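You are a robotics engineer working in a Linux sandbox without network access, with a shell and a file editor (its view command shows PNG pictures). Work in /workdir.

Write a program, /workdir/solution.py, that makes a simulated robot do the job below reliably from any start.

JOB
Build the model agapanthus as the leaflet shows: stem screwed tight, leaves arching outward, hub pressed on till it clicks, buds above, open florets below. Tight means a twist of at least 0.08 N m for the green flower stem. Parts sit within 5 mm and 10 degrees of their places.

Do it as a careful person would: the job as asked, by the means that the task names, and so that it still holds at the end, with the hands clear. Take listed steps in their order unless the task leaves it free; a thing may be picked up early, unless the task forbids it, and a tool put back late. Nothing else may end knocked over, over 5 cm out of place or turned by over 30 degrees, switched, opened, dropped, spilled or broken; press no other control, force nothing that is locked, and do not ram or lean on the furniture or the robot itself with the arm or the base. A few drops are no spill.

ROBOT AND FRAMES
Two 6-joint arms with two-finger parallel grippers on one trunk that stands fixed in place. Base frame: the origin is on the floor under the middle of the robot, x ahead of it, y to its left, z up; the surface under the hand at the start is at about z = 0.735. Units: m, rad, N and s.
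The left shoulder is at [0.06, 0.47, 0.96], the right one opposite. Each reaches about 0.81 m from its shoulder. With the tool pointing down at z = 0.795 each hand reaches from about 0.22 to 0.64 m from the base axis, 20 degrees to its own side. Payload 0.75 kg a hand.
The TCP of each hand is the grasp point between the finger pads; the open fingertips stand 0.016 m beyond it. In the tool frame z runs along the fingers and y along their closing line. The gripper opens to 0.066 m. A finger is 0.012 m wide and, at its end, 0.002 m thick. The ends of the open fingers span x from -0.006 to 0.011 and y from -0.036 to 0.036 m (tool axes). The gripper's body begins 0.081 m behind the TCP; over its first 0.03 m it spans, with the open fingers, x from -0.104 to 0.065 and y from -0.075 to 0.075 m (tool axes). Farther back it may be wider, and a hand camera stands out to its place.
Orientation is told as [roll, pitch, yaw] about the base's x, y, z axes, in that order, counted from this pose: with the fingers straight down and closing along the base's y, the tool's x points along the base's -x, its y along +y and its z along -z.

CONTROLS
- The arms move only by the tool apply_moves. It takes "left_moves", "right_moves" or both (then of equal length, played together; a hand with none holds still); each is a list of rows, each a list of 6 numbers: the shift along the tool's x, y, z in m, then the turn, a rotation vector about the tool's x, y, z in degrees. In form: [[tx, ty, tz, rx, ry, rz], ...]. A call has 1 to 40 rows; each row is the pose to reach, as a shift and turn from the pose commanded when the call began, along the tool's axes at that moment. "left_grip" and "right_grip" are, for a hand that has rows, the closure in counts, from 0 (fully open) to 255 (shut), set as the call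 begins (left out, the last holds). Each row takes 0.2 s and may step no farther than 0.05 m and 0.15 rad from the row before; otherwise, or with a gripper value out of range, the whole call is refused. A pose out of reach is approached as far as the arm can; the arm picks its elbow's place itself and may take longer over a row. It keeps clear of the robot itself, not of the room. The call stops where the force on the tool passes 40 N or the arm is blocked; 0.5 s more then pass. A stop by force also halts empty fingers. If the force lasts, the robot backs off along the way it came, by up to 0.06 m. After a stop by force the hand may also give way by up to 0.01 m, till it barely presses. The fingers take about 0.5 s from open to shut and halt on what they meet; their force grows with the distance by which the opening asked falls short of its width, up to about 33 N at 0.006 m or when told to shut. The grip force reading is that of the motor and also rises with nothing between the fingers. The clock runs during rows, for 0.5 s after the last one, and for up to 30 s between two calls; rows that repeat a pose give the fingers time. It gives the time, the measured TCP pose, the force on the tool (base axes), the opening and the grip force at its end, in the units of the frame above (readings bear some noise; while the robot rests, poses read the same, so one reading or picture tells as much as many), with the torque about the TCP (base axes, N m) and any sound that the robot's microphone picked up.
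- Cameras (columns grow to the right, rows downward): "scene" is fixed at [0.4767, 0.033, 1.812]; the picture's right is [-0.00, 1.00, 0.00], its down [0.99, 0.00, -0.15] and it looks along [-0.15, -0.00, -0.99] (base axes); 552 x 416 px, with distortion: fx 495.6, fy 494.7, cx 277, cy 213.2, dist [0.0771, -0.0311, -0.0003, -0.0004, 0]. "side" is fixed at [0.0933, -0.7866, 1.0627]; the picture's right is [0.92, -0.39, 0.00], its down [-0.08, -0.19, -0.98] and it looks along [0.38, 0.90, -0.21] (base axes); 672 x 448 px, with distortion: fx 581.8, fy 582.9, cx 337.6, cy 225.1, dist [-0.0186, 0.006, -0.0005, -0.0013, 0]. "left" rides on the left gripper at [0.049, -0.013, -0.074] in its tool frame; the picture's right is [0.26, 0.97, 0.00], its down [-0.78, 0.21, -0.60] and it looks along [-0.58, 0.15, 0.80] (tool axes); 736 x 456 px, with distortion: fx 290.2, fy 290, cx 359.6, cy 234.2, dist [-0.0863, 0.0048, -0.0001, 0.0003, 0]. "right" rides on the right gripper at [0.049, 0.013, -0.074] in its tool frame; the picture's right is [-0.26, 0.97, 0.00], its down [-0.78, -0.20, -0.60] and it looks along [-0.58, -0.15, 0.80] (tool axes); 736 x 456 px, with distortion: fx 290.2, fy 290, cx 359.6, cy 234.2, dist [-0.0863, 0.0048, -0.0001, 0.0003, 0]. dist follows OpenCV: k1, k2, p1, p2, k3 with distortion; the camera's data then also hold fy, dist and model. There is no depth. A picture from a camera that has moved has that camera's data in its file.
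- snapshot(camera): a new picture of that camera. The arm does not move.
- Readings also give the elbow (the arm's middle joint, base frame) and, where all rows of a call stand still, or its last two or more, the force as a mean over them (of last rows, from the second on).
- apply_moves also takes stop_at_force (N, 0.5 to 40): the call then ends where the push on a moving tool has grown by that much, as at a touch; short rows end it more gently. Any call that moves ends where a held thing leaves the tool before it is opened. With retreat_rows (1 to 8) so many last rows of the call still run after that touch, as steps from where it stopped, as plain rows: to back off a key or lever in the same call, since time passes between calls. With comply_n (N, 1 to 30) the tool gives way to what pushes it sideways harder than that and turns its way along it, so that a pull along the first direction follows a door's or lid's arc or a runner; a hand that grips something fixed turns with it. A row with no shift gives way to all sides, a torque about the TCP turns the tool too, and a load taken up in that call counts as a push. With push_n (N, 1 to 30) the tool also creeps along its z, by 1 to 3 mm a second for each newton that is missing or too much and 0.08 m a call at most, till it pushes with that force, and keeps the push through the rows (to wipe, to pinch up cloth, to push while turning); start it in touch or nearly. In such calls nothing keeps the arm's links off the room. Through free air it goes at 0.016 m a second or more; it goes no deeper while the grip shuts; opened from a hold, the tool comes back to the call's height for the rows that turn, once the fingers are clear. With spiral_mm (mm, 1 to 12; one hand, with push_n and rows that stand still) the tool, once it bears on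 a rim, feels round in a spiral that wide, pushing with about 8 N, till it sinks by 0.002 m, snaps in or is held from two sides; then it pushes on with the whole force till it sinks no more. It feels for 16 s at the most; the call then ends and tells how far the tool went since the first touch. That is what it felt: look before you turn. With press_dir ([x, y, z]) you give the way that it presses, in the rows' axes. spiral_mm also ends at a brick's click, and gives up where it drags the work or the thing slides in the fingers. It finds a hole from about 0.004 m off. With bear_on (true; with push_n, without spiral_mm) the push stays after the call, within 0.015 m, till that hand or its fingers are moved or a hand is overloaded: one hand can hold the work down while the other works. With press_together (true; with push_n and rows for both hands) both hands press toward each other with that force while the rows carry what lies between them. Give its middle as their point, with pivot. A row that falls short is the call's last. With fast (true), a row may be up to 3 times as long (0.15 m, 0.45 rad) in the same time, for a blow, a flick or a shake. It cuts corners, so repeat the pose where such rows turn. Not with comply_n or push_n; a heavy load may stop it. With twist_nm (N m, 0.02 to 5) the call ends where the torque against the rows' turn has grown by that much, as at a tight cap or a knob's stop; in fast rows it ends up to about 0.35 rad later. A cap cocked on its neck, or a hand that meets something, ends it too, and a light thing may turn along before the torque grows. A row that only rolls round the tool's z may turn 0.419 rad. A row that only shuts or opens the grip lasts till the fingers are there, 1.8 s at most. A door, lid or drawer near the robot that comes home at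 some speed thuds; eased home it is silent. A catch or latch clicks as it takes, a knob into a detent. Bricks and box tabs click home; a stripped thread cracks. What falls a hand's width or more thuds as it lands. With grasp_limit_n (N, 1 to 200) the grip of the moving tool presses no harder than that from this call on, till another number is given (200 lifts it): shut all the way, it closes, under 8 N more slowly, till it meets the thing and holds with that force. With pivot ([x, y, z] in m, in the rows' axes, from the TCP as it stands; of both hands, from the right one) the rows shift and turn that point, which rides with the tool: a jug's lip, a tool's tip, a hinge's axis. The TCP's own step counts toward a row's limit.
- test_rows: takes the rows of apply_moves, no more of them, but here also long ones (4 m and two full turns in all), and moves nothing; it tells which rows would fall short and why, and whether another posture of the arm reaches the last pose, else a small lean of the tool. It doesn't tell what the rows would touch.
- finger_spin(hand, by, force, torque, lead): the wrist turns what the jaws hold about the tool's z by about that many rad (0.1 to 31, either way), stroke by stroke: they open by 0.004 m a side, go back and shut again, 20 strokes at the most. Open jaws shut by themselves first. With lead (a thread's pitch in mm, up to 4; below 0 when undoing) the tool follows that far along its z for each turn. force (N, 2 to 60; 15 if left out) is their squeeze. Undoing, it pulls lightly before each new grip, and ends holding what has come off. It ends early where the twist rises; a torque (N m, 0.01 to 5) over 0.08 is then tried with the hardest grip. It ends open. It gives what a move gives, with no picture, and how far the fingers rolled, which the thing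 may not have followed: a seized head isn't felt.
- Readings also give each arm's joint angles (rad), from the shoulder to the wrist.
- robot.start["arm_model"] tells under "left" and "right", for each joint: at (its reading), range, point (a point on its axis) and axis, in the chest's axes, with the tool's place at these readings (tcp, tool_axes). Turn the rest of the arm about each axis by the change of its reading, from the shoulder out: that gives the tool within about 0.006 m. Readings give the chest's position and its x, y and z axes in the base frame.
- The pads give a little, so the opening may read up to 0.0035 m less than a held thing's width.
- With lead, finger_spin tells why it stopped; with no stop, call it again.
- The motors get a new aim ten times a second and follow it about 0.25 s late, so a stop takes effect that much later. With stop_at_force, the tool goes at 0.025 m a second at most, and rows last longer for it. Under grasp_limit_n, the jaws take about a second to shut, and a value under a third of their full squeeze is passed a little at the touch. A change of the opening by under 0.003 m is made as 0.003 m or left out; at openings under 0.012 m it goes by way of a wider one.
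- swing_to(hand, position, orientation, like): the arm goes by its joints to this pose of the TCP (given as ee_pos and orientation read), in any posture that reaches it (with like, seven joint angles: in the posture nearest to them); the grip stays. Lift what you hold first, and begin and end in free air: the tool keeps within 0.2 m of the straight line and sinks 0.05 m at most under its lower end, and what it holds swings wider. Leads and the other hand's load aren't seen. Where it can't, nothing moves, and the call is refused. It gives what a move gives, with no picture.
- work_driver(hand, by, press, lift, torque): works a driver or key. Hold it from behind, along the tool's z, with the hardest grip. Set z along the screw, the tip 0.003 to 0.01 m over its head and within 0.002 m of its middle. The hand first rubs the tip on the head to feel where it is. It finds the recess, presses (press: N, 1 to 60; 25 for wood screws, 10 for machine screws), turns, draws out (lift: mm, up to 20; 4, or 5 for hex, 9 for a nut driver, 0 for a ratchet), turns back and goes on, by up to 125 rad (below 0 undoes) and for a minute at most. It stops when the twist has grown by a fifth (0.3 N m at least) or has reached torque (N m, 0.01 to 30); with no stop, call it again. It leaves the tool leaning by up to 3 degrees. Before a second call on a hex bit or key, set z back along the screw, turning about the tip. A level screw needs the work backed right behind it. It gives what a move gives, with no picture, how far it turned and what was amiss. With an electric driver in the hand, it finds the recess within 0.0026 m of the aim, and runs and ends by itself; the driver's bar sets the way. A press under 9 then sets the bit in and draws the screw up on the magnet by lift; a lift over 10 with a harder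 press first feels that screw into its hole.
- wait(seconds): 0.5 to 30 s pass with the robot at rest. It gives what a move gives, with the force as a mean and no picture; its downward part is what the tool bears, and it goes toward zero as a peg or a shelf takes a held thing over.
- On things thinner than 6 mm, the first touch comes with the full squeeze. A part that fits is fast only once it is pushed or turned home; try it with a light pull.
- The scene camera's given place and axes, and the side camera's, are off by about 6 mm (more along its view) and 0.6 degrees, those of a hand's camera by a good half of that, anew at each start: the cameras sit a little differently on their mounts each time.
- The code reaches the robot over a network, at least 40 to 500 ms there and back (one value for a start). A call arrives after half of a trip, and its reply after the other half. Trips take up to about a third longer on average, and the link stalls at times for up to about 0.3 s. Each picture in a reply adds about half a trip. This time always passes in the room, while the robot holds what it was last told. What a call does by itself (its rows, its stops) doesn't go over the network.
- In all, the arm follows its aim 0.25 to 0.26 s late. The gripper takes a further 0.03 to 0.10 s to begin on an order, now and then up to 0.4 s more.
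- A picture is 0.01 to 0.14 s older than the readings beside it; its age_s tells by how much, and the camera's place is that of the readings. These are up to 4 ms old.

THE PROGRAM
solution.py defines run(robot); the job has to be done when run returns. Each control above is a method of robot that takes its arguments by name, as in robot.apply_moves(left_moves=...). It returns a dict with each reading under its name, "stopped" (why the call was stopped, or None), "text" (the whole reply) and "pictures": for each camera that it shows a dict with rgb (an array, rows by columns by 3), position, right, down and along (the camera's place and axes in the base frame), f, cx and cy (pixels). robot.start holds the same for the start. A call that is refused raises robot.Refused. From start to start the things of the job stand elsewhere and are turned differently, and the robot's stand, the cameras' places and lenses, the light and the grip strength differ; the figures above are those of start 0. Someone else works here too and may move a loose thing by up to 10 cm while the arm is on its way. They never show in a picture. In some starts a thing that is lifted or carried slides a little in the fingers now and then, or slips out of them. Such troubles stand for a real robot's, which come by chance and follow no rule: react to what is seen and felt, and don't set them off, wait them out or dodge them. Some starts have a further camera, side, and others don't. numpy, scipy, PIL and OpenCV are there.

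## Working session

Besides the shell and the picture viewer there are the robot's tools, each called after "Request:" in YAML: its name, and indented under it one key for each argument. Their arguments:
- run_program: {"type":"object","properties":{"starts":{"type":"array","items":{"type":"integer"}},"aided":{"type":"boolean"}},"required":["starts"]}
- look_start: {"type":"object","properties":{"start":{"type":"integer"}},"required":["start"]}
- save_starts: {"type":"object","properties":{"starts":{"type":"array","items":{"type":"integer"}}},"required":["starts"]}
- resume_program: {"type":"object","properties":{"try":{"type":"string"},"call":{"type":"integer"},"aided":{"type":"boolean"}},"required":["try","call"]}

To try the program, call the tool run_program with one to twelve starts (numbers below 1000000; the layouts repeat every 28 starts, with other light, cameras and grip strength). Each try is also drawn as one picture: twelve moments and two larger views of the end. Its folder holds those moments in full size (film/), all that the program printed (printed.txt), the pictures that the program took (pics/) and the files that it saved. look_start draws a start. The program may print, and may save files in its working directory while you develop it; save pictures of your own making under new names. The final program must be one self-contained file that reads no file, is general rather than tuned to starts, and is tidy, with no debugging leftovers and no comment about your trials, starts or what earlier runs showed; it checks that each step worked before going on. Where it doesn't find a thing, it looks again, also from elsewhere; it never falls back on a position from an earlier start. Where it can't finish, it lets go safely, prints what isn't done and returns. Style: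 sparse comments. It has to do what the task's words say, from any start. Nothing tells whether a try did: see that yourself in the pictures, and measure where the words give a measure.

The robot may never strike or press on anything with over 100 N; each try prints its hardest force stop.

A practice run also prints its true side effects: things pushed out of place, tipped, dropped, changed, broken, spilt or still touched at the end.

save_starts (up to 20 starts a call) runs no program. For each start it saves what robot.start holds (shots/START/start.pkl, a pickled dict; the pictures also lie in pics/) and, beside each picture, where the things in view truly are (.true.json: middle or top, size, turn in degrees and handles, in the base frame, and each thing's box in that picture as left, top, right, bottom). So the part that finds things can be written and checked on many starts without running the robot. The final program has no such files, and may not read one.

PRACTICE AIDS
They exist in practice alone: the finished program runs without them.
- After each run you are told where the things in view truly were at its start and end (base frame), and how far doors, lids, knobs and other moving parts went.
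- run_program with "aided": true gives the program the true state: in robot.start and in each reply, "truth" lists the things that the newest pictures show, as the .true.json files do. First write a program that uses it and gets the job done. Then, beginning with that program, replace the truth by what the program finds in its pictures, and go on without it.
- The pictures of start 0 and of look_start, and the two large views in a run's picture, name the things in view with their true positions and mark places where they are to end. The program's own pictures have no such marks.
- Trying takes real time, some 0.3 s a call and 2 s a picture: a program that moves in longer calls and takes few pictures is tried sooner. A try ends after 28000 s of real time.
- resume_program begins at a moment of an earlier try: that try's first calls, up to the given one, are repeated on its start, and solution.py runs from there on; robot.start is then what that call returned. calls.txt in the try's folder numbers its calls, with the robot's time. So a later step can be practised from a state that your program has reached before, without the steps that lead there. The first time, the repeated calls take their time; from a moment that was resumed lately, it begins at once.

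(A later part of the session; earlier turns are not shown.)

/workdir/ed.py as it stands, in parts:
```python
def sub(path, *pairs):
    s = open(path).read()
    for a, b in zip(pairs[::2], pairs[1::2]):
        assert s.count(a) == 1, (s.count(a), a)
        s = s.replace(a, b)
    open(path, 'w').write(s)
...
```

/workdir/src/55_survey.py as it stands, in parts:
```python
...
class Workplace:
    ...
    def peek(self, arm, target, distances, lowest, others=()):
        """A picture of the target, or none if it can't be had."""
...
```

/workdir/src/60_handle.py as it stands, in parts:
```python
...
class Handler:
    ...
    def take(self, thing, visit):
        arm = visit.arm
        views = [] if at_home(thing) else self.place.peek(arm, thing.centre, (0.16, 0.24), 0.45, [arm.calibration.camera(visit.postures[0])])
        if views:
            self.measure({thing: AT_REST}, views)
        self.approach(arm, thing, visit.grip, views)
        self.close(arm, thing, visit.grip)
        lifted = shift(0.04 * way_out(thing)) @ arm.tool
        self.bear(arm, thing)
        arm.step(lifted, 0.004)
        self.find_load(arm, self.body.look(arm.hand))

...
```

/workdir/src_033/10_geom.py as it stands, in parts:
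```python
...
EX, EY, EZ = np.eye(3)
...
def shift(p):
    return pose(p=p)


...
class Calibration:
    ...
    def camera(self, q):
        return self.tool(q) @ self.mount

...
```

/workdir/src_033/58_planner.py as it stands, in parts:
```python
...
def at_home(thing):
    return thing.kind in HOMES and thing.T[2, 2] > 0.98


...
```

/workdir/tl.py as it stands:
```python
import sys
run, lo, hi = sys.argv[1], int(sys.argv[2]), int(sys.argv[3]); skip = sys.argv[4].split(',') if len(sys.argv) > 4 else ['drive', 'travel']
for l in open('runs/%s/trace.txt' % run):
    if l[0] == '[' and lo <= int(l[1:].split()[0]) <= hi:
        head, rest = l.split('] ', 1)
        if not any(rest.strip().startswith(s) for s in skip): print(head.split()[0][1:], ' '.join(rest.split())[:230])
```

```bash
cd /workdir && cat > e_.py <<'EOF'
from ed import *
sub('src/60_handle.py', """        arm = visit.arm
        views = [] if at_home(thing) else self.place.peek(arm, thing.centre, (0.16, 0.24), 0.45, [arm.calibration.camera(visit.postures[0])])
""", """        arm, end_on = visit.arm, thing.T @ shift([-0.2 * EZ, 0.2 * EZ])
        shunned = [arm.calibration.camera(visit.postures[0]), *end_on]
        views = [] if at_home(thing) else self.place.peek(arm, thing.centre, (0.16, 0.24), 0.45, shunned)
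""")
EOF
python e_.py && grep -n "^def shift" -A4 src/10_geom.py && grep -n "^def pose" -A8 src/10_geom.py && python build.py log full && time sh sv.sh mock.py 3
```

```text
53:def shift(p):
54-    return pose(p=p)
55-
56-
57-def spin(a, k=2):
46:def pose(R=np.eye(3), p=(0, 0, 0)):
47-    R, p = np.asarray(R, float), np.asarray(p, float)
48-    T = np.zeros(np.broadcast_shapes(R.shape[:-2], p.shape[:-1]) + (4, 4))
49-    T[..., :3, :3], T[..., :3, 3], T[..., 3, 3] = R, p, 1
50-    return T
51-
52-
53-def shift(p):
54-    return pose(p=p)
028_start1 cpu 50 t 1043 calls 405 pics 372 [ 0.42 -0.09] slide[-0.04 -0.04] R0:0.0 st:0.0 | R20:0.1 le:0.4 | R14:0.5 le:0.2 | R20:0.1 le:0.2 | R8:0.2 le:0.2 | R0:1.3 hu:0.1 | L7:0.3 bu:0.0 | L5:0.0 >4 bu:0.4 | L7:0.3 bu:0.1 | L5:0.0 >3 bu:0.5 | L5:0.0 bu:0.0 | L7:0.3 bu:0.2 | L5:0.2 fl:0.7 | R19:1.3 fl:0.4 | L20:0.3 fl:0.5 | L20:0.4 fl:0.3 | L19:0.4 fl:0.5 | <The agapanthus is built.>
028_start0 cpu 58 t 1197 calls 458 pics 394 [ 0.35 -0.03] L5:0.7 PUT slide[-0.15 -0.07] R0:0.0 st:0.0 | R14:0.5 le:0.2 | R19:0.3 >35 >0 le:1.0 | R14:0.4 le:0.0 | R8:0.2 le:0.3 | R5:0.3 hu:0.1 | L6:0.2 bu:0.0 | L7:0.3 bu:0.1 | L5:0.0 bu:0.1 | L8:0.4 bu:0.4 | L5:0.0 bu:0.0 | L6:0.2 bu:0.1 | L5:0.1 fl:0.4 | R21:3.1 fl:0.7 | L20:0.6 fl:0.5 | L20:2.3 fl:0.4 | L47:3.2 >9 >17 >0 fl:0.5 | <The agapanthus is built.>
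028_start2 cpu 52 t 1144 calls 448 pics 392 [0.31 0.14] L5:0.9 PUT L20:0.2 PUT slide[-0.09  0.  ] R1:0.0 st:0.1 | L17:0.2 >40 >14 le:0.2 | R24:0.2 le:0.2 | L19:0.3 >40 >14 le:0.1 | R16:0.2 le:0.7 | L20:0.0 hu:0.1 | L5:0.0 bu:0.0 | L5:0.0 bu:0.1 | L7:0.3 bu:0.0 | L5:0.0 bu:0.0 | L6:0.3 bu:0.0 | L5:0.0 bu:0.1 | L5:0.1 fl:0.5 | L19:0.2 fl:0.8 | R21:1.2 fl:0.6 | L20:1.4 fl:0.7 | L19:1.9 fl:0.3 | <The agapanthus is built.>
028_start3 cpu 55 t 1112 calls 430 pics 374 [0.34 0.05] L10:0.4 PUT R20:0.3 PUT slide[-0.14  0.  ] R1:0.1 st:0.0 | R1:0.8 le:0.5 | R14:0.4 le:0.1 | R35:1.1 >0 le:2.3 | R8:0.1 le:0.3 | R20:0.0 hu:0.0 | L6:0.2 bu:0.0 | L7:0.3 bu:0.0 | L5:0.0 bu:0.1 | L7:0.3 bu:0.0 | L5:0.0 bu:0.0 | L5:0.0 bu:0.1 | L5:0.9 fl:0.4 | R22:0.4 fl:0.8 | L5:1.0 fl:0.5 | L20:0.4 fl:0.3 | L20:0.6 fl:0.6 | <The agapanthus is built.>
028_start4 cpu 53 t 1100 calls 409 pics 370 [ 0.36 -0.06] R0:0.3 PUT slide[-0.1  -0.01] R0:0.0 st:0.0 | R14:0.4 le:0.4 | R20:0.1 le:0.3 | R14:0.5 le:0.1 | R8:0.2 le:0.3 | R0:0.1 hu:0.1 | L7:0.3 bu:0.1 | L1:1.2 bu:0.2 | L6:0.2 bu:0.1 | L8:0.4 bu:1.0 | L5:0.0 bu:0.0 | L7:0.3 bu:0.1 | L5:0.2 fl:0.4 | L28:0.2 >2 fl:0.4 | L20:0.8 fl:0.8 | L22:0.1 fl:0.7 | L20:1.5 fl:1.2 | <The agapanthus is built.>
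028_start5 cpu 50 t 991 calls 389 pics 366 [ 0.37 -0.06] slide[-0.08 -0.01] R0:0.0 st:0.0 | R20:0.1 le:0.6 | R14:0.5 le:0.2 | R14:0.4 le:0.2 | R8:0.2 le:0.2 | R0:0.4 hu:0.1 | L7:0.3 bu:0.1 | L7:0.3 bu:0.1 | L8:0.4 bu:1.0 | L5:0.0 bu:0.0 | L8:0.4 bu:0.2 | L6:0.2 bu:0.1 | L5:0.2 fl:0.7 | L21:0.1 fl:0.5 | L28:0.2 >2 fl:0.5 | L20:1.2 fl:0.5 | L20:1.4 fl:0.4 | <The agapanthus is built.>
real	2m44.805s
user	5m16.915s
sys	0m0.558s
```

Request:
run_program:
  starts: [1,2,3,4,6,11,15,16]
  aided: true

```text
start 1: the program ran to its end; ended at 1759 s after 1205 calls; force stops 0; side effects: none; picture: runs/034_start1/film.png
truly, at the start (base frame, m): stone plinth middle [0.462, -0.048, 0.761], turned -78.0 degrees; strap leaf middle [0.378, -0.341, 0.786], turned -92.0 degrees; strap leaf middle [0.428, -0.343, 0.786], turned -92.0 degrees; strap leaf middle [0.478, -0.345, 0.786], turned -92.0 degrees; strap leaf middle [0.528, -0.347, 0.786], turned -92.0 degrees; purple bud middle [0.38, 0.348, 0.778], turned -90.0 degrees; purple bud middle [0.38, 0.283, 0.778], turned -90.0 degrees; purple bud middle [0.38, 0.218, 0.778], turned -90.0 degrees; purple bud middle [0.38, 0.153, 0.778], turned -90.0 degrees; purple bud middle [0.45, 0.348, 0.778], turned -90.0 degrees; purple bud middle [0.45, 0.282, 0.778], turned -90.0 degrees; open blue floret middle [0.528, 0.412, 0.745], turned -85.0 degrees; open blue floret middle [0.38, 0.07, 0.745], turned 116.0 degrees; open blue floret middle [0.661, 0.284, 0.745], turned -68.0 degrees; open blue floret middle [0.576, 0.389, 0.745], turned 53.0 degrees; open blue floret middle [0.286, 0.156, 0.745], turned 32.0 degrees
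truly, at the end (base frame, m): stone plinth middle [0.423, -0.088, 0.761], turned -79.0 degrees; strap leaf middle [0.491, -0.075, 0.804], turned 11.0 degrees; strap leaf middle [0.41, -0.02, 0.804], turned 101.0 degrees; strap leaf middle [0.437, -0.155, 0.804], turned -79.0 degrees; strap leaf middle [0.356, -0.102, 0.804], turned -169.0 degrees; purple bud middle [0.408, -0.061, 0.979], turned -125.0 degrees; purple bud middle [0.393, -0.093, 0.979], turned -43.0 degrees; purple bud middle [0.441, -0.064, 0.98], turned 63.0 degrees; purple bud middle [0.421, -0.09, 0.989], turned -18.0 degrees; purple bud middle [0.421, -0.118, 0.979], turned 19.0 degrees; purple bud middle [0.45, -0.101, 0.98], turned 5.0 degrees; open blue floret middle [0.427, -0.041, 0.958], turned 37.0 degrees; open blue floret middle [0.392, -0.122, 0.958], turned 98.0 degrees; open blue floret middle [0.382, -0.068, 0.959], turned 2.0 degrees; open blue floret middle [0.469, -0.077, 0.958], turned -38.0 degrees; open blue floret middle [0.447, -0.127, 0.958], turned 70.0 degrees
The agapanthus is built.

start 2: the program ran to its end; ended at 1926 s after 1082 calls; force stops 0; side effects: none; picture: runs/034_start2/film.png
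truly, at the start (base frame, m): stone plinth middle [0.399, 0.139, 0.761], turned -73.0 degrees; strap leaf middle [0.325, -0.152, 0.786], turned -90.0 degrees; strap leaf middle [0.375, -0.152, 0.786], turned -90.0 degrees; strap leaf middle [0.425, -0.152, 0.786], turned -90.0 degrees; strap leaf middle [0.475, -0.152, 0.786], turned -90.0 degrees; purple bud middle [0.33, 0.548, 0.778], turned -90.0 degrees; purple bud middle [0.33, 0.483, 0.778], turned -90.0 degrees; purple bud middle [0.33, 0.418, 0.778], turned -90.0 degrees; purple bud middle [0.33, 0.353, 0.778], turned -90.0 degrees; purple bud middle [0.4, 0.548, 0.778], turned -90.0 degrees; purple bud middle [0.4, 0.483, 0.778], turned -90.0 degrees; open blue floret middle [0.257, 0.234, 0.745], turned 12.0 degrees; open blue floret middle [0.517, -0.005, 0.745], turned -170.0 degrees; open blue floret middle [0.652, 0.454, 0.745], turned -58.0 degrees; open blue floret middle [0.326, 0.615, 0.745], turned -61.0 degrees; open blue floret middle [0.424, 0.298, 0.745], turned 59.0 degrees
truly, at the end (base frame, m): stone plinth middle [0.305, 0.144, 0.761], turned -75.0 degrees; strap leaf middle [0.372, 0.162, 0.804], turned 15.0 degrees; strap leaf middle [0.286, 0.211, 0.804], turned 105.0 degrees; strap leaf middle [0.238, 0.127, 0.804], turned -165.0 degrees; strap leaf middle [0.323, 0.077, 0.804], turned -75.0 degrees; purple bud middle [0.274, 0.147, 0.979], turned 159.0 degrees; purple bud middle [0.298, 0.174, 0.979], turned -132.0 degrees; purple bud middle [0.301, 0.144, 0.989], turned -140.0 degrees; purple bud middle [0.295, 0.116, 0.98], turned 155.0 degrees; purple bud middle [0.329, 0.162, 0.98], turned 119.0 degrees; purple bud middle [0.329, 0.125, 0.979], turned 75.0 degrees;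 open blue floret middle [0.351, 0.14, 0.958], turned -35.0 degrees; open blue floret middle [0.269, 0.173, 0.958], turned 169.0 degrees; open blue floret middle [0.265, 0.12, 0.958], turned -66.0 degrees; open blue floret middle [0.315, 0.099, 0.958], turned 153.0 degrees; open blue floret middle [0.322, 0.187, 0.958], turned 139.0 degrees
The agapanthus is built.

start 3: the program ran to its end; ended at 1980 s after 1155 calls; force stops 0; side effects: none; picture: runs/034_start3/film.png
truly, at the start (base frame, m): stone plinth middle [0.487, 0.045, 0.761], turned -86.0 degrees; strap leaf middle [0.373, -0.222, 0.786], turned -110.0 degrees; strap leaf middle [0.42, -0.239, 0.786], turned -110.0 degrees; strap leaf middle [0.467, -0.256, 0.786], turned -110.0 degrees; strap leaf middle [0.514, -0.274, 0.786], turned -110.0 degrees; purple bud middle [0.393, 0.446, 0.778], turned -89.0 degrees; purple bud middle [0.395, 0.381, 0.778], turned -89.0 degrees; purple bud middle [0.397, 0.316, 0.778], turned -89.0 degrees; purple bud middle [0.398, 0.251, 0.778], turned -89.0 degrees; purple bud middle [0.463, 0.448, 0.778], turned -89.0 degrees; purple bud middle [0.465, 0.383, 0.778], turned -89.0 degrees; open blue floret middle [0.387, -0.061, 0.745], turned -120.0 degrees; open blue floret middle [0.53, 0.144, 0.745], turned 172.0 degrees; open blue floret middle [0.584, 0.427, 0.745], turned -179.0 degrees; open blue floret middle [0.365, 0.129, 0.745], turned -55.0 degrees; open blue floret middle [0.635, 0.359, 0.745], turned -17.0 degrees
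truly, at the end (base frame, m): stone plinth middle [0.346, 0.041, 0.761], turned -86.0 degrees; strap leaf middle [0.415, 0.046, 0.804], turned 4.0 degrees; strap leaf middle [0.341, 0.11, 0.804], turned 94.0 degrees; strap leaf middle [0.277, 0.036, 0.804], turned -176.0 degrees; strap leaf middle [0.352, -0.028, 0.804], turned -86.0 degrees; purple bud middle [0.325, 0.061, 0.98], turned -142.0 degrees; purple bud middle [0.318, 0.03, 0.979], turned -128.0 degrees; purple bud middle [0.348, 0.01, 0.979], turned 120.0 degrees; purple bud middle [0.361, 0.067, 0.979], turned -66.0 degrees; purple bud middle [0.376, 0.035, 0.979], turned 102.0 degrees; purple bud middle [0.349, 0.042, 0.989], turned -177.0 degrees; open blue floret middle [0.376, 0.005, 0.958], turned -179.0 degrees; open blue floret middle [0.389, 0.058, 0.958], turned -8.0 degrees; open blue floret middle [0.323, 0.001, 0.958], turned 132.0 degrees; open blue floret middle [0.302, 0.053, 0.959], turned 39.0 degrees; open blue floret middle [0.342, 0.087, 0.958], turned 45.0 degrees
The agapanthus is built.

start 4: the program ran to its end; ended at 1642 s after 1077 calls; force stops 0; side effects: none; picture: runs/034_start4/film.png
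truly, at the start (base frame, m): stone plinth middle [0.462, -0.047, 0.761], turned -93.0 degrees; strap leaf middle [0.375, -0.33, 0.786], turned -90.0 degrees; strap leaf middle [0.425, -0.33, 0.786], turned -90.0 degrees; strap leaf middle [0.475, -0.331, 0.786], turned -90.0 degrees; strap leaf middle [0.525, -0.331, 0.786], turned -90.0 degrees; purple bud middle [0.38, 0.348, 0.778], turned -90.0 degrees; purple bud middle [0.38, 0.283, 0.778], turned -90.0 degrees; purple bud middle [0.38, 0.218, 0.778], turned -90.0 degrees; purple bud middle [0.38, 0.153, 0.778], turned -90.0 degrees; purple bud middle [0.45, 0.348, 0.778], turned -90.0 degrees; purple bud middle [0.45, 0.283, 0.778], turned -90.0 degrees; open blue floret middle [0.301, 0.347, 0.745], turned 160.0 degrees; open blue floret middle [0.309, 0.251, 0.745], turned 6.0 degrees; open blue floret middle [0.562, 0.083, 0.745], turned -67.0 degrees; open blue floret middle [0.46, 0.109, 0.745], turned -74.0 degrees; open blue floret middle [0.638, 0.231, 0.745], turned 75.0 degrees
truly, at the end (base frame, m): stone plinth middle [0.367, -0.061, 0.761], turned -104.0 degrees; strap leaf middle [0.383, 0.006, 0.804], turned 76.0 degrees; strap leaf middle [0.3, -0.045, 0.804], turned 166.0 degrees; strap leaf middle [0.434, -0.078, 0.804], turned -14.0 degrees; strap leaf middle [0.35, -0.129, 0.804], turned -104.0 degrees; purple bud middle [0.37, -0.091, 0.98], turned -20.0 degrees; purple bud middle [0.346, -0.04, 0.979], turned -143.0 degrees; purple bud middle [0.381, -0.035, 0.979], turned -66.0 degrees; purple bud middle [0.396, -0.067, 0.98], turned -128.0 degrees; purple bud middle [0.34, -0.075, 0.98], turned 78.0 degrees; purple bud middle [0.37, -0.061, 0.989], turned 121.0 degrees;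 open blue floret middle [0.397, -0.097, 0.958], turned -1.0 degrees; open blue floret middle [0.41, -0.044, 0.958], turned -50.0 degrees; open blue floret middle [0.365, -0.015, 0.958], turned 4.0 degrees; open blue floret middle [0.323, -0.049, 0.959], turned 6.0 degrees; open blue floret middle [0.342, -0.1, 0.958], turned 107.0 degrees
The agapanthus is built.

start 6: the program ran to its end; ended at 2202 s after 1338 calls; force stops 0; side effects: none; picture: runs/034_start6/film.png
truly, at the start (base frame, m): stone plinth middle [0.546, 0.035, 0.761], turned -107.0 degrees; strap leaf middle [0.425, -0.252, 0.786], turned -90.0 degrees; strap leaf middle [0.475, -0.252, 0.786], turned -90.0 degrees; strap leaf middle [0.525, -0.252, 0.786], turned -90.0 degrees; strap leaf middle [0.575, -0.252, 0.786], turned -90.0 degrees; purple bud middle [0.43, 0.448, 0.778], turned -90.0 degrees; purple bud middle [0.43, 0.383, 0.778], turned -90.0 degrees; purple bud middle [0.43, 0.318, 0.778], turned -90.0 degrees; purple bud middle [0.43, 0.253, 0.778], turned -90.0 degrees; purple bud middle [0.5, 0.448, 0.778], turned -90.0 degrees; purple bud middle [0.5, 0.383, 0.778], turned -90.0 degrees; open blue floret middle [0.654, 0.306, 0.745], turned 153.0 degrees; open blue floret middle [0.47, 0.149, 0.745], turned 81.0 degrees; open blue floret middle [0.362, 0.358, 0.745], turned 170.0 degrees; open blue floret middle [0.631, 0.457, 0.745], turned 111.0 degrees; open blue floret middle [0.392, 0.069, 0.745], turned -153.0 degrees
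truly, at the end (base frame, m): stone plinth middle [0.396, 0.092, 0.761], turned -127.0 degrees; strap leaf middle [0.45, 0.049, 0.804], turned -37.0 degrees; strap leaf middle [0.438, 0.147, 0.804], turned 53.0 degrees; strap leaf middle [0.353, 0.037, 0.804], turned -127.0 degrees; strap leaf middle [0.341, 0.134, 0.804], turned 143.0 degrees; purple bud middle [0.367, 0.085, 0.98], turned -146.0 degrees; purple bud middle [0.397, 0.062, 0.98], turned 105.0 degrees; purple bud middle [0.381, 0.117, 0.98], turned -121.0 degrees; purple bud middle [0.414, 0.116, 0.979], turned -98.0 degrees; purple bud middle [0.424, 0.081, 0.979], turned 146.0 degrees; purple bud middle [0.392, 0.092, 0.989], turned 179.0 degrees; open blue floret middle [0.368, 0.054, 0.958], turned 126.0 degrees; open blue floret middle [0.422, 0.053, 0.958], turned -7.0 degrees; open blue floret middle [0.398, 0.138, 0.959], turned 11.0 degrees; open blue floret middle [0.44, 0.106, 0.958], turned -33.0 degrees; open blue floret middle [0.352, 0.106, 0.958], turned 52.0 degrees
The agapanthus is built.

start 11: the program ran to its end; ended at 3280 s after 1578 calls; force stops 0; side effects: model bud on the floor; picture: runs/034_start11/film.png
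truly, at the start (base frame, m): stone plinth middle [0.498, 0.19, 0.761], turned -82.0 degrees; strap leaf middle [0.377, -0.132, 0.786], turned -89.0 degrees; strap leaf middle [0.427, -0.131, 0.786], turned -89.0 degrees; strap leaf middle [0.477, -0.131, 0.786], turned -89.0 degrees; strap leaf middle [0.527, -0.13, 0.786], turned -89.0 degrees; purple bud middle [0.38, 0.548, 0.778], turned -90.0 degrees; purple bud middle [0.38, 0.483, 0.778], turned -90.0 degrees; purple bud middle [0.38, 0.418, 0.778], turned -90.0 degrees; purple bud middle [0.38, 0.353, 0.778], turned -90.0 degrees; purple bud middle [0.45, 0.548, 0.778], turned -90.0 degrees; purple bud middle [0.45, 0.482, 0.778], turned -90.0 degrees; open blue floret middle [0.281, 0.163, 0.743], turned 86.0 degrees; open blue floret middle [0.542, 0.043, 0.745], turned -108.0 degrees; open blue floret middle [0.613, 0.496, 0.745], turned 19.0 degrees; open blue floret middle [0.671, 0.581, 0.745], turned -106.0 degrees; open blue floret middle [0.34, 0.558, 0.745], turned 168.0 degrees
truly, at the end (base frame, m): stone plinth middle [0.347, 0.166, 0.761], turned -81.0 degrees; strap leaf middle [0.416, 0.176, 0.804], turned 9.0 degrees; strap leaf middle [0.337, 0.235, 0.804], turned 99.0 degrees; strap leaf middle [0.279, 0.156, 0.804], turned -171.0 degrees; strap leaf middle [0.357, 0.098, 0.804], turned -81.0 degrees; purple bud middle [-0.224, 1.14, 0.005], turned 171.0 degrees; purple bud middle [0.355, 0.195, 0.98], turned -115.0 degrees; purple bud middle [0.36, 0.139, 0.979], turned 0.0 degrees; purple bud middle [0.329, 0.144, 0.98], turned -134.0 degrees; purple bud middle [0.376, 0.172, 0.98], turned -73.0 degrees; purple bud middle [0.32, 0.18, 0.979], turned 24.0 degrees; open blue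 floret middle [0.486, 0.377, 0.77], turned 64.0 degrees; open blue floret middle [0.509, 0.424, 0.77], turned -92.0 degrees; open blue floret middle [0.613, 0.496, 0.745], turned 19.0 degrees; open blue floret middle [0.671, 0.581, 0.745], turned -106.0 degrees; open blue floret middle [0.34, 0.558, 0.745], turned 168.0 degrees
DEV STOP

start 15: the program ran to its end; ended at 1517 s after 1039 calls; force stops 0; side effects: none; picture: runs/034_start15/film.png
truly, at the start (base frame, m): stone plinth middle [0.449, 0.091, 0.761], turned -98.0 degrees; strap leaf middle [0.325, -0.202, 0.786], turned -90.0 degrees; strap leaf middle [0.375, -0.202, 0.786], turned -90.0 degrees; strap leaf middle [0.425, -0.202, 0.786], turned -90.0 degrees; strap leaf middle [0.475, -0.202, 0.786], turned -90.0 degrees; purple bud middle [0.33, 0.497, 0.778], turned -90.0 degrees; purple bud middle [0.33, 0.433, 0.778], turned -90.0 degrees; purple bud middle [0.33, 0.367, 0.778], turned -90.0 degrees; purple bud middle [0.33, 0.303, 0.778], turned -90.0 degrees; purple bud middle [0.4, 0.497, 0.778], turned -90.0 degrees; purple bud middle [0.4, 0.433, 0.778], turned -90.0 degrees; open blue floret middle [0.436, 0.561, 0.745], turned -93.0 degrees; open blue floret middle [0.343, 0.035, 0.745], turned -69.0 degrees; open blue floret middle [0.593, 0.468, 0.745], turned -42.0 degrees; open blue floret middle [0.55, 0.513, 0.745], turned 119.0 degrees; open blue floret middle [0.51, 0.243, 0.745], turned -79.0 degrees
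truly, at the end (base frame, m): stone plinth middle [0.299, 0.028, 0.761], turned -88.0 degrees; strap leaf middle [0.368, 0.032, 0.804], turned 2.0 degrees; strap leaf middle [0.296, 0.098, 0.804], turned 92.0 degrees; strap leaf middle [0.302, -0.041, 0.804], turned -88.0 degrees; strap leaf middle [0.23, 0.025, 0.804], turned -178.0 degrees; purple bud middle [0.27, 0.034, 0.98], turned 136.0 degrees; purple bud middle [0.296, 0.058, 0.98], turned -116.0 degrees; purple bud middle [0.285, 0.002, 0.98], turned 144.0 degrees; purple bud middle [0.316, 0.004, 0.98], turned 114.0 degrees; purple bud middle [0.327, 0.04, 0.979], turned 172.0 degrees; purple bud middle [0.301, 0.031, 0.989], turned -166.0 degrees; open blue floret middle [0.344, 0.017, 0.958], turned -65.0 degrees; open blue floret middle [0.256, 0.014, 0.959], turned 67.0 degrees; open blue floret middle [0.269, 0.064, 0.958], turned -22.0 degrees; open blue floret middle [0.325, 0.067, 0.958], turned 26.0 degrees; open blue floret middle [0.304, -0.017, 0.959], turned -160.0 degrees
The agapanthus is built.

start 16: the program ran to its end; ended at 1785 s after 1130 calls; force stops 0; side effects: none; picture: runs/034_start16/film.png
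truly, at the start (base frame, m): stone plinth middle [0.523, 0.04, 0.761], turned -86.0 degrees; strap leaf middle [0.423, -0.269, 0.786], turned -101.0 degrees; strap leaf middle [0.472, -0.278, 0.786], turned -101.0 degrees; strap leaf middle [0.521, -0.288, 0.786], turned -101.0 degrees; strap leaf middle [0.57, -0.297, 0.786], turned -101.0 degrees; purple bud middle [0.43, 0.398, 0.778], turned -90.0 degrees; purple bud middle [0.43, 0.333, 0.778], turned -90.0 degrees; purple bud middle [0.43, 0.268, 0.778], turned -90.0 degrees; purple bud middle [0.43, 0.203, 0.778], turned -90.0 degrees; purple bud middle [0.5, 0.398, 0.778], turned -90.0 degrees; purple bud middle [0.5, 0.333, 0.778], turned -90.0 degrees; open blue floret middle [0.364, 0.376, 0.745], turned 174.0 degrees; open blue floret middle [0.379, 0.089, 0.745], turned -8.0 degrees; open blue floret middle [0.62, 0.316, 0.745], turned 43.0 degrees; open blue floret middle [0.479, 0.136, 0.745], turned 97.0 degrees; open blue floret middle [0.385, 0.182, 0.745], turned -34.0 degrees
truly, at the end (base frame, m): stone plinth middle [0.407, -0.067, 0.761], turned -91.0 degrees; strap leaf middle [0.476, -0.069, 0.804], turned -1.0 degrees; strap leaf middle [0.408, 0.002, 0.804], turned 89.0 degrees; strap leaf middle [0.405, -0.136, 0.804], turned -91.0 degrees; strap leaf middle [0.338, -0.065, 0.804], turned 179.0 degrees; purple bud middle [0.397, -0.096, 0.979], turned -24.0 degrees; purple bud middle [0.377, -0.068, 0.98], turned -126.0 degrees; purple bud middle [0.401, -0.038, 0.98], turned -130.0 degrees; purple bud middle [0.409, -0.065, 0.989], turned -43.0 degrees; purple bud middle [0.431, -0.049, 0.98], turned -19.0 degrees; purple bud middle [0.429, -0.087, 0.98], turned -90.0 degrees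; open blue floret middle [0.42, -0.111, 0.958], turned -28.0 degrees; open blue floret middle [0.368, -0.092, 0.959], turned 57.0 degrees; open blue floret middle [0.453, -0.068, 0.958], turned 29.0 degrees; open blue floret middle [0.368, -0.04, 0.959], turned -9.0 degrees; open blue floret middle [0.423, -0.023, 0.958], turned 30.0 degrees
The agapanthus is built.
```

```bash
cd /workdir && cp -r src src_034 && for s in 1 2 3 4 6 11 15 16; do echo "== $s"; grep -h "PRINT\|SHOVE\|PUTDOWN\|FORGET" runs/034_start$s/trace.txt | cut -c1-150; done
```

```text
== 1
[66 t163 w189 c20] PUTDOWN right
[71 t182 w215 c20] FORGET hub [ 424.8 -426.9  743.4] z[-0.73 -0.51  0.45] yaw -8
[523 t798 w1135 c50] PRINT Setback: the fingers missed the hub
[1205 t1759 w2834 c135] PRINT The agapanthus is built.
== 2
[65 t184 w195 c18] PUTDOWN left
[69 t196 w209 c19] FORGET floret [379.6 408.1 762.7] z[ 0.76 -0.61  0.21] yaw -125
[92 t250 w259 c23] PUTDOWN left
[96 t265 w279 c24] FORGET hub [408.5 428.7 768.3] z[0.92 0.09 0.39] yaw 101
[1082 t1926 w2904 c136] PRINT The agapanthus is built.
== 3
[70 t178 w196 c18] PUTDOWN left
[74 t191 w209 c19] FORGET floret [505.4 272.3 763.3] z[-0.93  0.3   0.21] yaw -104
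[97 t234 w253 c21] PUTDOWN right
[101 t249 w272 c22] FORGET hub [ 583.5 -281.6  745. ] z[-0.37 -0.83  0.42] yaw -47
[1155 t1980 w2984 c136] PRINT The agapanthus is built.
== 4
[70 t183 w211 c19] PUTDOWN right
[74 t196 w227 c20] FORGET hub [ 356.7 -449.9  742.9] z[ 0.9  -0.14  0.42] yaw -76
[406 t708 w969 c45] PRINT Setback: the hub is not where it should be
[418 t730 w994 c46] FORGET hub [ 354.4 -448.4  740.4] z[ 0.88 -0.28  0.38] yaw -80
[1077 t1642 w2603 c133] PRINT The agapanthus is built.
== 6
[67 t177 w196 c18] PUTDOWN left
[71 t190 w211 c19] FORGET floret [501.8 344.6 763.7] z[-0.03 -0.98  0.21] yaw -5
[95 t235 w255 c22] PUTDOWN left
[99 t248 w269 c22] FORGET floret [555.2 138.7 739.4] z[0.71 0.68 0.21] yaw -9
[137 t319 w346 c24] PRINT Setback: the plinth is not where it should be
[148 t341 w366 c25] FORGET plinth [399.4  96.7 734.7] z[0. 0. 1.] yaw 73
[443 t847 w1085 c46] PRINT Setback: the fingers missed the leaf
[1097 t1746 w2598 c112] PRINT Setback: the floret is not where it should be
[1109 t1778 w2629 c113] FORGET floret [500.8 344.1 760.7] z[-0.02 -0.98  0.21] yaw -4
[1338 t2202 w3291 c158] PRINT The agapanthus is built.
== 11
[72 t190 w209 c21] PUTDOWN left
[76 t201 w222 c21] FORGET floret [464.8 398.4 763. ] z[ 0.8  -0.57  0.21] yaw -122
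[101 t250 w270 c23] PUTDOWN left
[105 t262 w282 c24] FORGET floret [542.  428.9 763.8] z[-0.98 -0.    0.21] yaw -101
[463 t824 w1134 c49] PRINT Setback: the leaf has shifted in the hand
[900 t1439 w2180 c89] PRINT Setback: the left arm stopped: stopped in row 15 (left hand): the held thing left the tool; the commanded pose is now the 
[903 t1444 w2184 c89] FORGET bud [ 453.1  158.3 1161.3] z[-0.55  0.29  0.78] yaw -64
[1092 t1946 w2754 c129] PRINT Setback: no bud is at hand
[1230 t2357 w3188 c177] PRINT Setback: no bud is at hand
[1264 t2449 w3285 c185] FORGET bud [349.3 168.  950.4] z[-0.11  0.01  0.99] yaw -99
[1443 t2894 w3856 c239] PRINT Setback: no bud is at hand
[1578 t3280 w4272 c285] PRINT Setback: no bud is at hand
== 15
[67 t161 w182 c19] PUTDOWN left
[71 t172 w195 c19] FORGET floret [455.7 359.8 763.1] z[-0.97  0.11  0.21] yaw 87
[1039 t1517 w2389 c129] PRINT The agapanthus is built.
== 16
[1130 t1785 w2879 c126] PRINT The agapanthus is built.
```

```bash
cd /workdir && python tl.py 034_start11 860 925 drive | cut -c1-260; cat src/50_motion.py
```

```text
863 measure [0.92 0.9 ] bud [ 0.7 0.2 71.8] z[ 0.01 0. -1. ] yaw 180 in left hub [348.7 168.4 908.7] z[-0. -0. 1.] yaw -100
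863 sight aside 0.2 over mouth 6.4 turn 0.1
871 measure [0.88 0.91] bud [ 0.7 0.1 71.8] z[ 0.01 0. -1. ] yaw 180 in left hub [348.6 168.3 908.6] z[-0. -0. 1.] yaw -100
871 sight aside 0.5 over mouth 2.4 turn 0.7
874 measure [0.91 0.89] bud [ 0.7 0.4 72. ] z[ 0.01 0. -1. ] yaw 180 in left hub [348.5 168.3 908.6] z[-0. -0. 1.] yaw -100
874 sight aside 0.4 over mouth -4.5 turn 0.1
877 measure [0.88 0.88] bud [ 0.8 0.3 72.1] z[ 0.01 0. -1. ] yaw 180 in left hub [348.6 168.4 908.6] z[-0. -0. 1.] yaw -100
877 sight aside 0.5 over mouth -9.7 turn 0.1
880 measure [0.86 0.86] bud [ 1. 0.2 71.7] z[ 0.01 0. -1. ] yaw 180 in left hub [348.5 167.9 908.7] z[-0. -0. 1.] yaw -100
880 sight aside 0.6 over mouth -13.3 turn 0.3
884 CLOSEUPS [0.355 0.204 0.994] []
884 confirm True 0.93 bud [349.3 174.5 948.1] z[0.16 0.59 0.79] yaw 80
884 HOLDS True bud [0.6 0.1 6.8]
884 POINT bud11_884
884 TAKE bud [380.7 549.9 738.8] z[-0.01 0. 1. ] yaw 0 left 5 0.0
886 travel left [-0.25 0.16 2.13 0.04 0.85 -0.03]
887 measure [0.86] bud [380.7 550.1 738.8] z[-0.01 0. 1. ] yaw 0
892 measure [0.89] bud [380.6 550.1 738.8] z[-0.01 0. 1. ] yaw 0
895 grip left 0.0124
897 measure [0.83] bud [ 3.6 -0.4 72.9] z[-0.01 0.01 -1. ] yaw -170 in left
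897 INSERT bud left 0.1
898 travel right [ 1.65 0.79 1.31 -1.88 1.27 -0.51]
899 measure [0.89] hub [349.6 168.7 908.6] z[-0. -0. 1.] yaw -99
900 apply_moves {'stopped': 'stopped in row 15 (left hand): the held thing left the tool; the commanded pose is now the measured one', 'heard': 'thud', 'stopped in row 15 (left hand)': 'the held thing left the tool; the commanded pose
900 PRINT Setback: the left arm stopped: stopped in row 15 (left hand): the held thing left the tool; the commanded pose is now the measured one
900 POINT recover_900
901 wait {'heard': 'thud, thud'}
903 FORGET bud [ 453.1 158.3 1161.3] z[-0.55 0.29 0.78] yaw -64
906 travel left [-0.15 -0.35 1.75 0. 1.35 0. ]
907 travel right [-0.15 -0.35 1.75 0. 1.35 0. ]
909 CLOSEUPS [0.423 0.174 0.765] ['bud']
910 travel left [ 0.1 -0.02 2.18 0.68 1.04 -0.24]
913 travel left [0.01 0.53 1.5 0.88 1.35 1.8 ]
915 travel left [0.65 0.6 0.93 0.16 1.59 2.69]
916 confirm True 0.92 plinth [348.7 168.7 734.7] z[-0.01 -0.01 1. ] yaw 9
916 confirm False 0.0 bud [ 453.1 158.3 1161.3] z[-0.55 0.29 0.78] yaw -64
916 CLOSEUPS [0.423 0.174 0.745] ['bud']
917 travel left [0.39 0.73 1.15 0.36 1.37 2.23]
919 travel left [ 0.35 0.55 1.52 0.72 1.21 -0.04]
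920 confirm False 0.0 bud [ 453.1 158.3 1161.3] z[-0.55 0.29 0.78] yaw -64
920 CLOSEUPS [0.633 0.52 0.748] ['bud']
921 travel left [-0.17 0.42 1.76 0.22 0.44 -1.07]
923 travel left [-0.18 0.56 1.4 0.18 0.83 2.3 ]
924 confirm False 0.0 bud [ 453.1 158.3 1161.3] z[-0.55 0.29 0.78] yaw -64
924 CLOSEUPS [ 0.634 -0.22 0.748] ['bud']
925 travel right [0.27 0.54 1.65 0.77 0.54 0.85]


# ------------------------------------------------------------------ motion

OPEN, SHUT = 0.0659, 0.0002
STIFFNESS = np.array([43.0, 265, 227, 78, 37, 10.4])


class Arm:
    """One arm. Its joints sag and stick, so what it is told (its aim) is kept apart from where it is (q)."""
    SAG = np.array([0, 45, 18, 78, 40, 0]) / 1000
    STICKING = np.array([2.5, 8.5, 8, 3, 5, 4.5]) / 1000
    STICKING_UNDER_LOAD = np.array([0, 19, 0, 0, 0, 0]) / 1000
    LEAST_TURN = np.array([0.7, 2, 2, 2, 2, 2]) / 1000

    def __init__(self, body, hand):
        self.body, self.hand, self.calibration = body, hand, body.rig.arms[hand]
        self.q = self.aim = self.opening = self.force = self.torque = self.load = self.hold = None
        self.aim_known = False
        self.bias, self.correction = np.zeros(6), np.eye(4)

    @property
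    def other(self):
        return self.body.arms[OTHER[self.hand]]

    @property
    def tool(self):
        return self.correction @ self.calibration.tool(self.q)

    def joints(self, T):
        return self.calibration.joints(inv(self.correction) @ T)

    def balls(self, opening=None):
        balls = hand_balls(self.opening if opening is None else opening)
        return balls if self.load is None else np.r_[balls, load_balls(self.load.kind, self.load.T)]

    def meshes(self, q):
        return arm_meshes(self.hand, q + self.calibration.zeros, self.calibration.tool(q), self.opening)

    def cloud(self, q=None):
        """Points on the arm and its load, as it stands or at the joint angles q."""
        q = self.q if q is None else q
        return cloud_of(self.meshes(q) + ([(self.load.mesh, self.calibration.tool(q) @ self.load.T)] if self.load else []))

    def lag(self, q, way):
        """How far beyond their aim the joints come to rest after turning in the directions `way`."""
        tool, elbow, wrist = chain(self.hand, q[..., None, :] + 1e-5 * np.eye(7, 6))
        height = 0.35 * elbow[..., 2] + 0.55 * wrist[..., 2] + 0.45 * tool[..., 2, 3]
        load = (height[..., 6:] - height[..., :6]) / 1e-5
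        return self.bias + self.SAG * load - (self.STICKING + self.STICKING_UNDER_LOAD * np.abs(load)) * way

    def lose_aim(self):
        self.aim, self.aim_known = self.q - np.clip(0, self.lag(self.q, 1), self.lag(self.q, -1)), False

    def send(self, aims, **options):
        """Runs through joint aims, with further rows where they lie too far apart."""
        aims = np.r_[[self.aim], aims]
        while True:
            poses = fk(self.hand, aims)
            steps = twist_to(poses[:-1], poses[1:])
            long = np.nonzero((norm(steps[:, :3], axis=1) > 0.148) | (norm(steps[:, 3:], axis=1) > 0.049))[0]
            if not len(long):
                break
            aims = np.insert(aims, long + 1, (aims[long] + aims[long + 1]) / 2, 0)
        for first in range(1, len(aims), 40):
            rows = twist_to(np.eye(4), inv(poses[first - 1]) @ poses[first:first + 40])
            options[self.hand + '_moves'] = np.c_[rows[:, 3:], np.degrees(rows[:, :3])].tolist()
            reply = self.body.call('apply_moves', **options)
            self.aim = aims[first:first + 40][-1]
            trouble = reply['stopped'] or next((reply[key] for key in reply if 'out of reach' in key), None)
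            if trouble:
                self.lose_aim()
                raise Failure('the %s arm stopped: %s' % (self.hand, trouble))

    def regain_aim(self):
        T = fk(self.hand, self.aim)
        self.body.call('swing_to', hand=self.hand, position=T[:3, 3].tolist(), like=np.insert(self.aim, 2, 0).tolist(),
                       orientation=Rotation.from_matrix(T[:3, :3] @ DOWN).as_euler('xyz').tolist())
        self.aim_known = True

    def travel(self, goal, room):
        """Goes to the joint angles `goal` by a free way, the more slowly the closer things are."""
        route = Route(room, self.calibration, (self.q, goal), self.balls())
        path = route.path(self.body.rng)
        gaps, poses = route.gaps(path), fk(self.hand, np.r_[[self.q], path])
        steps = twist_to(poses[:-1], poses[1:])
        pace = np.clip(gaps / HORIZON, 0.25, 1) ** 1.3
        rows = np.r_[0, np.cumsum(np.maximum(norm(steps[:, :3], axis=1) / 0.13, norm(steps[:, 3:], axis=1) / 0.04) / pace)]
        marks = np.linspace(0, rows[-1], 2 + int(rows[-1]))
        marks = np.r_[marks[:-1], marks[-1] - marks[1] * np.array([0.4, 0.1, 0])]
        path = np.stack([np.interp(marks, rows, joint) for joint in np.r_[[self.q], path].T], 1)
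        aims = path[1:] - self.lag(path[1:], np.tanh(np.diff(path, axis=0) / np.diff(marks)[:, None].clip(1e-6) / 0.002))
        if not self.aim_known:
            freest = np.interp(marks[1:], rows[1:], gaps).argmax()
            self.send(aims[:freest + 1])
            self.regain_aim()
            aims = aims[freest:]
        self.send(np.r_[aims, aims[-1:], [goal - self.lag(goal, 0)]])
        self.bias, self.correction = np.zeros(6), np.eye(4)

    def drive(self, path, learning=0.0, force=(0, 0, 0), point=PAD, **options):
        """Follows a short joint path, while a point of the tool pushes with a force."""
        torques = jacobian(self.hand, self.q + self.calibration.zeros).T @ np.r_[np.cross(self.tool[:3, :3] @ point, force), force]
        way = np.clip(np.diff(np.r_[[self.q], path], axis=0) * len(path) / self.LEAST_TURN, -1, 1)
        self.send(path - self.lag(path, way) + torques / STIFFNESS, **options)
        self.bias = np.clip(self.bias + learning * np.clip(self.q - path[-1], -0.006, 0.006), -0.012, 0.012)

    def step(self, goal, stride=0.0025, **manner):
        """Moves the tool straight to a pose nearby."""
        twist = twist_to(self.tool, goal)
        count = 1 + int(max(norm(twist[3:]), 0.08 * norm(twist[:3])) / stride)
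        path = self.joints(nudged(self.tool, np.linspace(0, 1, count + 1)[1:, None] * twist))[0]
        self.drive(self.q + wrap(path - self.q), **manner)

    def turns_for(self, moves, point, joints):
        """Small turns of some of the joints that shift a point of the tool."""
        J = jacobian(self.hand, self.q + self.calibration.zeros)
        J = np.r_[0.03 * J[:3], J[3:] - skew(self.tool[:3, :3] @ point) @ J[:3]] * joints
        return moves @ np.linalg.pinv(J)[:, 3:].T

    def nudge(self, move, point=PAD, learning=0.3):
        """Shifts a point of the tool by a few millimetres without the shoulder, which sticks the most."""
        goal = self.q + self.turns_for(move, point, [1, 0, 1, 1, 1, 1])
        self.drive(np.linspace(self.q, goal, 2 + int(norm(move) / 0.0025))[1:], learning)

    def roll(self, by, centre, **manner):
        """Turns the upright hand about its pads, which stay over a centre."""
        path = self.q + np.linspace(0, SIDE[self.hand] * by, 2 + int(abs(by) / 0.14))[1:, None] * np.eye(6)[5]
        misses = centre - carry(self.correction @ self.calibration.tool(path), PAD)
        self.drive(path + self.turns_for(misses * [1, 1, 0], PAD, [1, 0, 0, 1, 1, 0]), **manner)

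    def drag(self, move):
        """Slides a heavy thing over the table, taking up a part of its weight; returns how far it came."""
        start, pull, length = self.tool, 1.0, norm(move)
        for _ in range(60):
            done = (self.tool[:3, 3] - start[:3, 3]) @ unit(move)
            if done > length - 0.004:
                break
            ahead = min(0.012, length - done)
            self.step(shift((done + ahead) * unit(move)) @ start, 0.004, force=pull * unit(move) + 5 * EZ)
            made = (self.tool[:3, 3] - start[:3, 3]) @ unit(move) - done
            pull = np.clip(pull + 0.7 * np.clip(1 - made / ahead, -1, 1), 0, 10)
        self.step(self.tool)
        return (self.tool[:3, 3] - start[:3, 3]) * [1, 1, 0]

    def reach(self, goal, tolerance=0.001, point=PAD, tries=8, stride=0.0025):
        """Brings a point of the tool to where the pose `goal` puts it; returns how far off it stays."""
        for _ in range(tries):
            miss = carry(goal, point) - carry(self.tool, point)
            if norm(miss) > 0.0045 or norm(twist_to(self.tool, goal)[:3]) > 0.04:
                self.step(goal, stride, learning=0.15)
            elif norm(miss) > tolerance:
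                self.nudge(0.8 * miss, point)
        return norm(carry(goal, point) - carry(self.tool, point))

    def grip(self, opening, **options):
        counts = int(np.clip(round(255 * (1 - opening / OPEN)), 0, 255))
        if abs(opening - self.opening) > 0.001 or not opening:
            self.send([self.aim], **{self.hand + '_grip': counts}, **options)


class Body:
    """The robot: its arms, its cameras and its microphone."""

    def __init__(self, robot):
        self.robot, self.rng = robot, np.random.default_rng(0)
        pictures = robot.start['pictures']
        self.rig = Rig({hand: inv(read_pose(robot.start, hand)) @ given_pose(pictures[hand]) for hand in HANDS})
        self.arms = {hand: Arm(self, hand) for hand in HANDS}
        self.fixed = {name: Station((0.012, 0.008), given_pose(pictures[name])) for name in pictures if name not in HANDS}
        self.clicked = False
        self.read(robot.start)
        for arm in self.arms.values():
            arm.lose_aim()

    def read(self, reply):
        for hand, arm in self.arms.items():
            arm.q, arm.opening = read_joints(reply, hand), reply[hand + '_opening']
            arm.force, arm.torque = np.array(reply[hand + '_force']), np.array(reply[hand + '_ft_torque'])
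        self.clicked |= any(sound in str(reply.get('heard')) for sound in ('click', 'snap'))

    def call(self, control, **arguments):
        try:
            reply = getattr(self.robot, control)(**arguments)
        except self.robot.Refused as refusal:
            raise Failure('%s was refused: %s' % (control, refusal)) from None
        if 'left_ee_pos' in reply:
            self.read(reply)
        return reply

    def look(self, *cameras):
        pictures = {name: self.call('snapshot', camera=name)['pictures'][name] for name in cameras}
        stations = dict(self.fixed)
        for hand, arm in self.arms.items():
            stations[hand] = Station((0.0015, 0.0005), calibration=arm.calibration, q=arm.q)
        openings = {hand: arm.opening for hand, arm in self.arms.items()}
        return [View(picture, name, stations, openings) for name, picture in pictures.items()]
```

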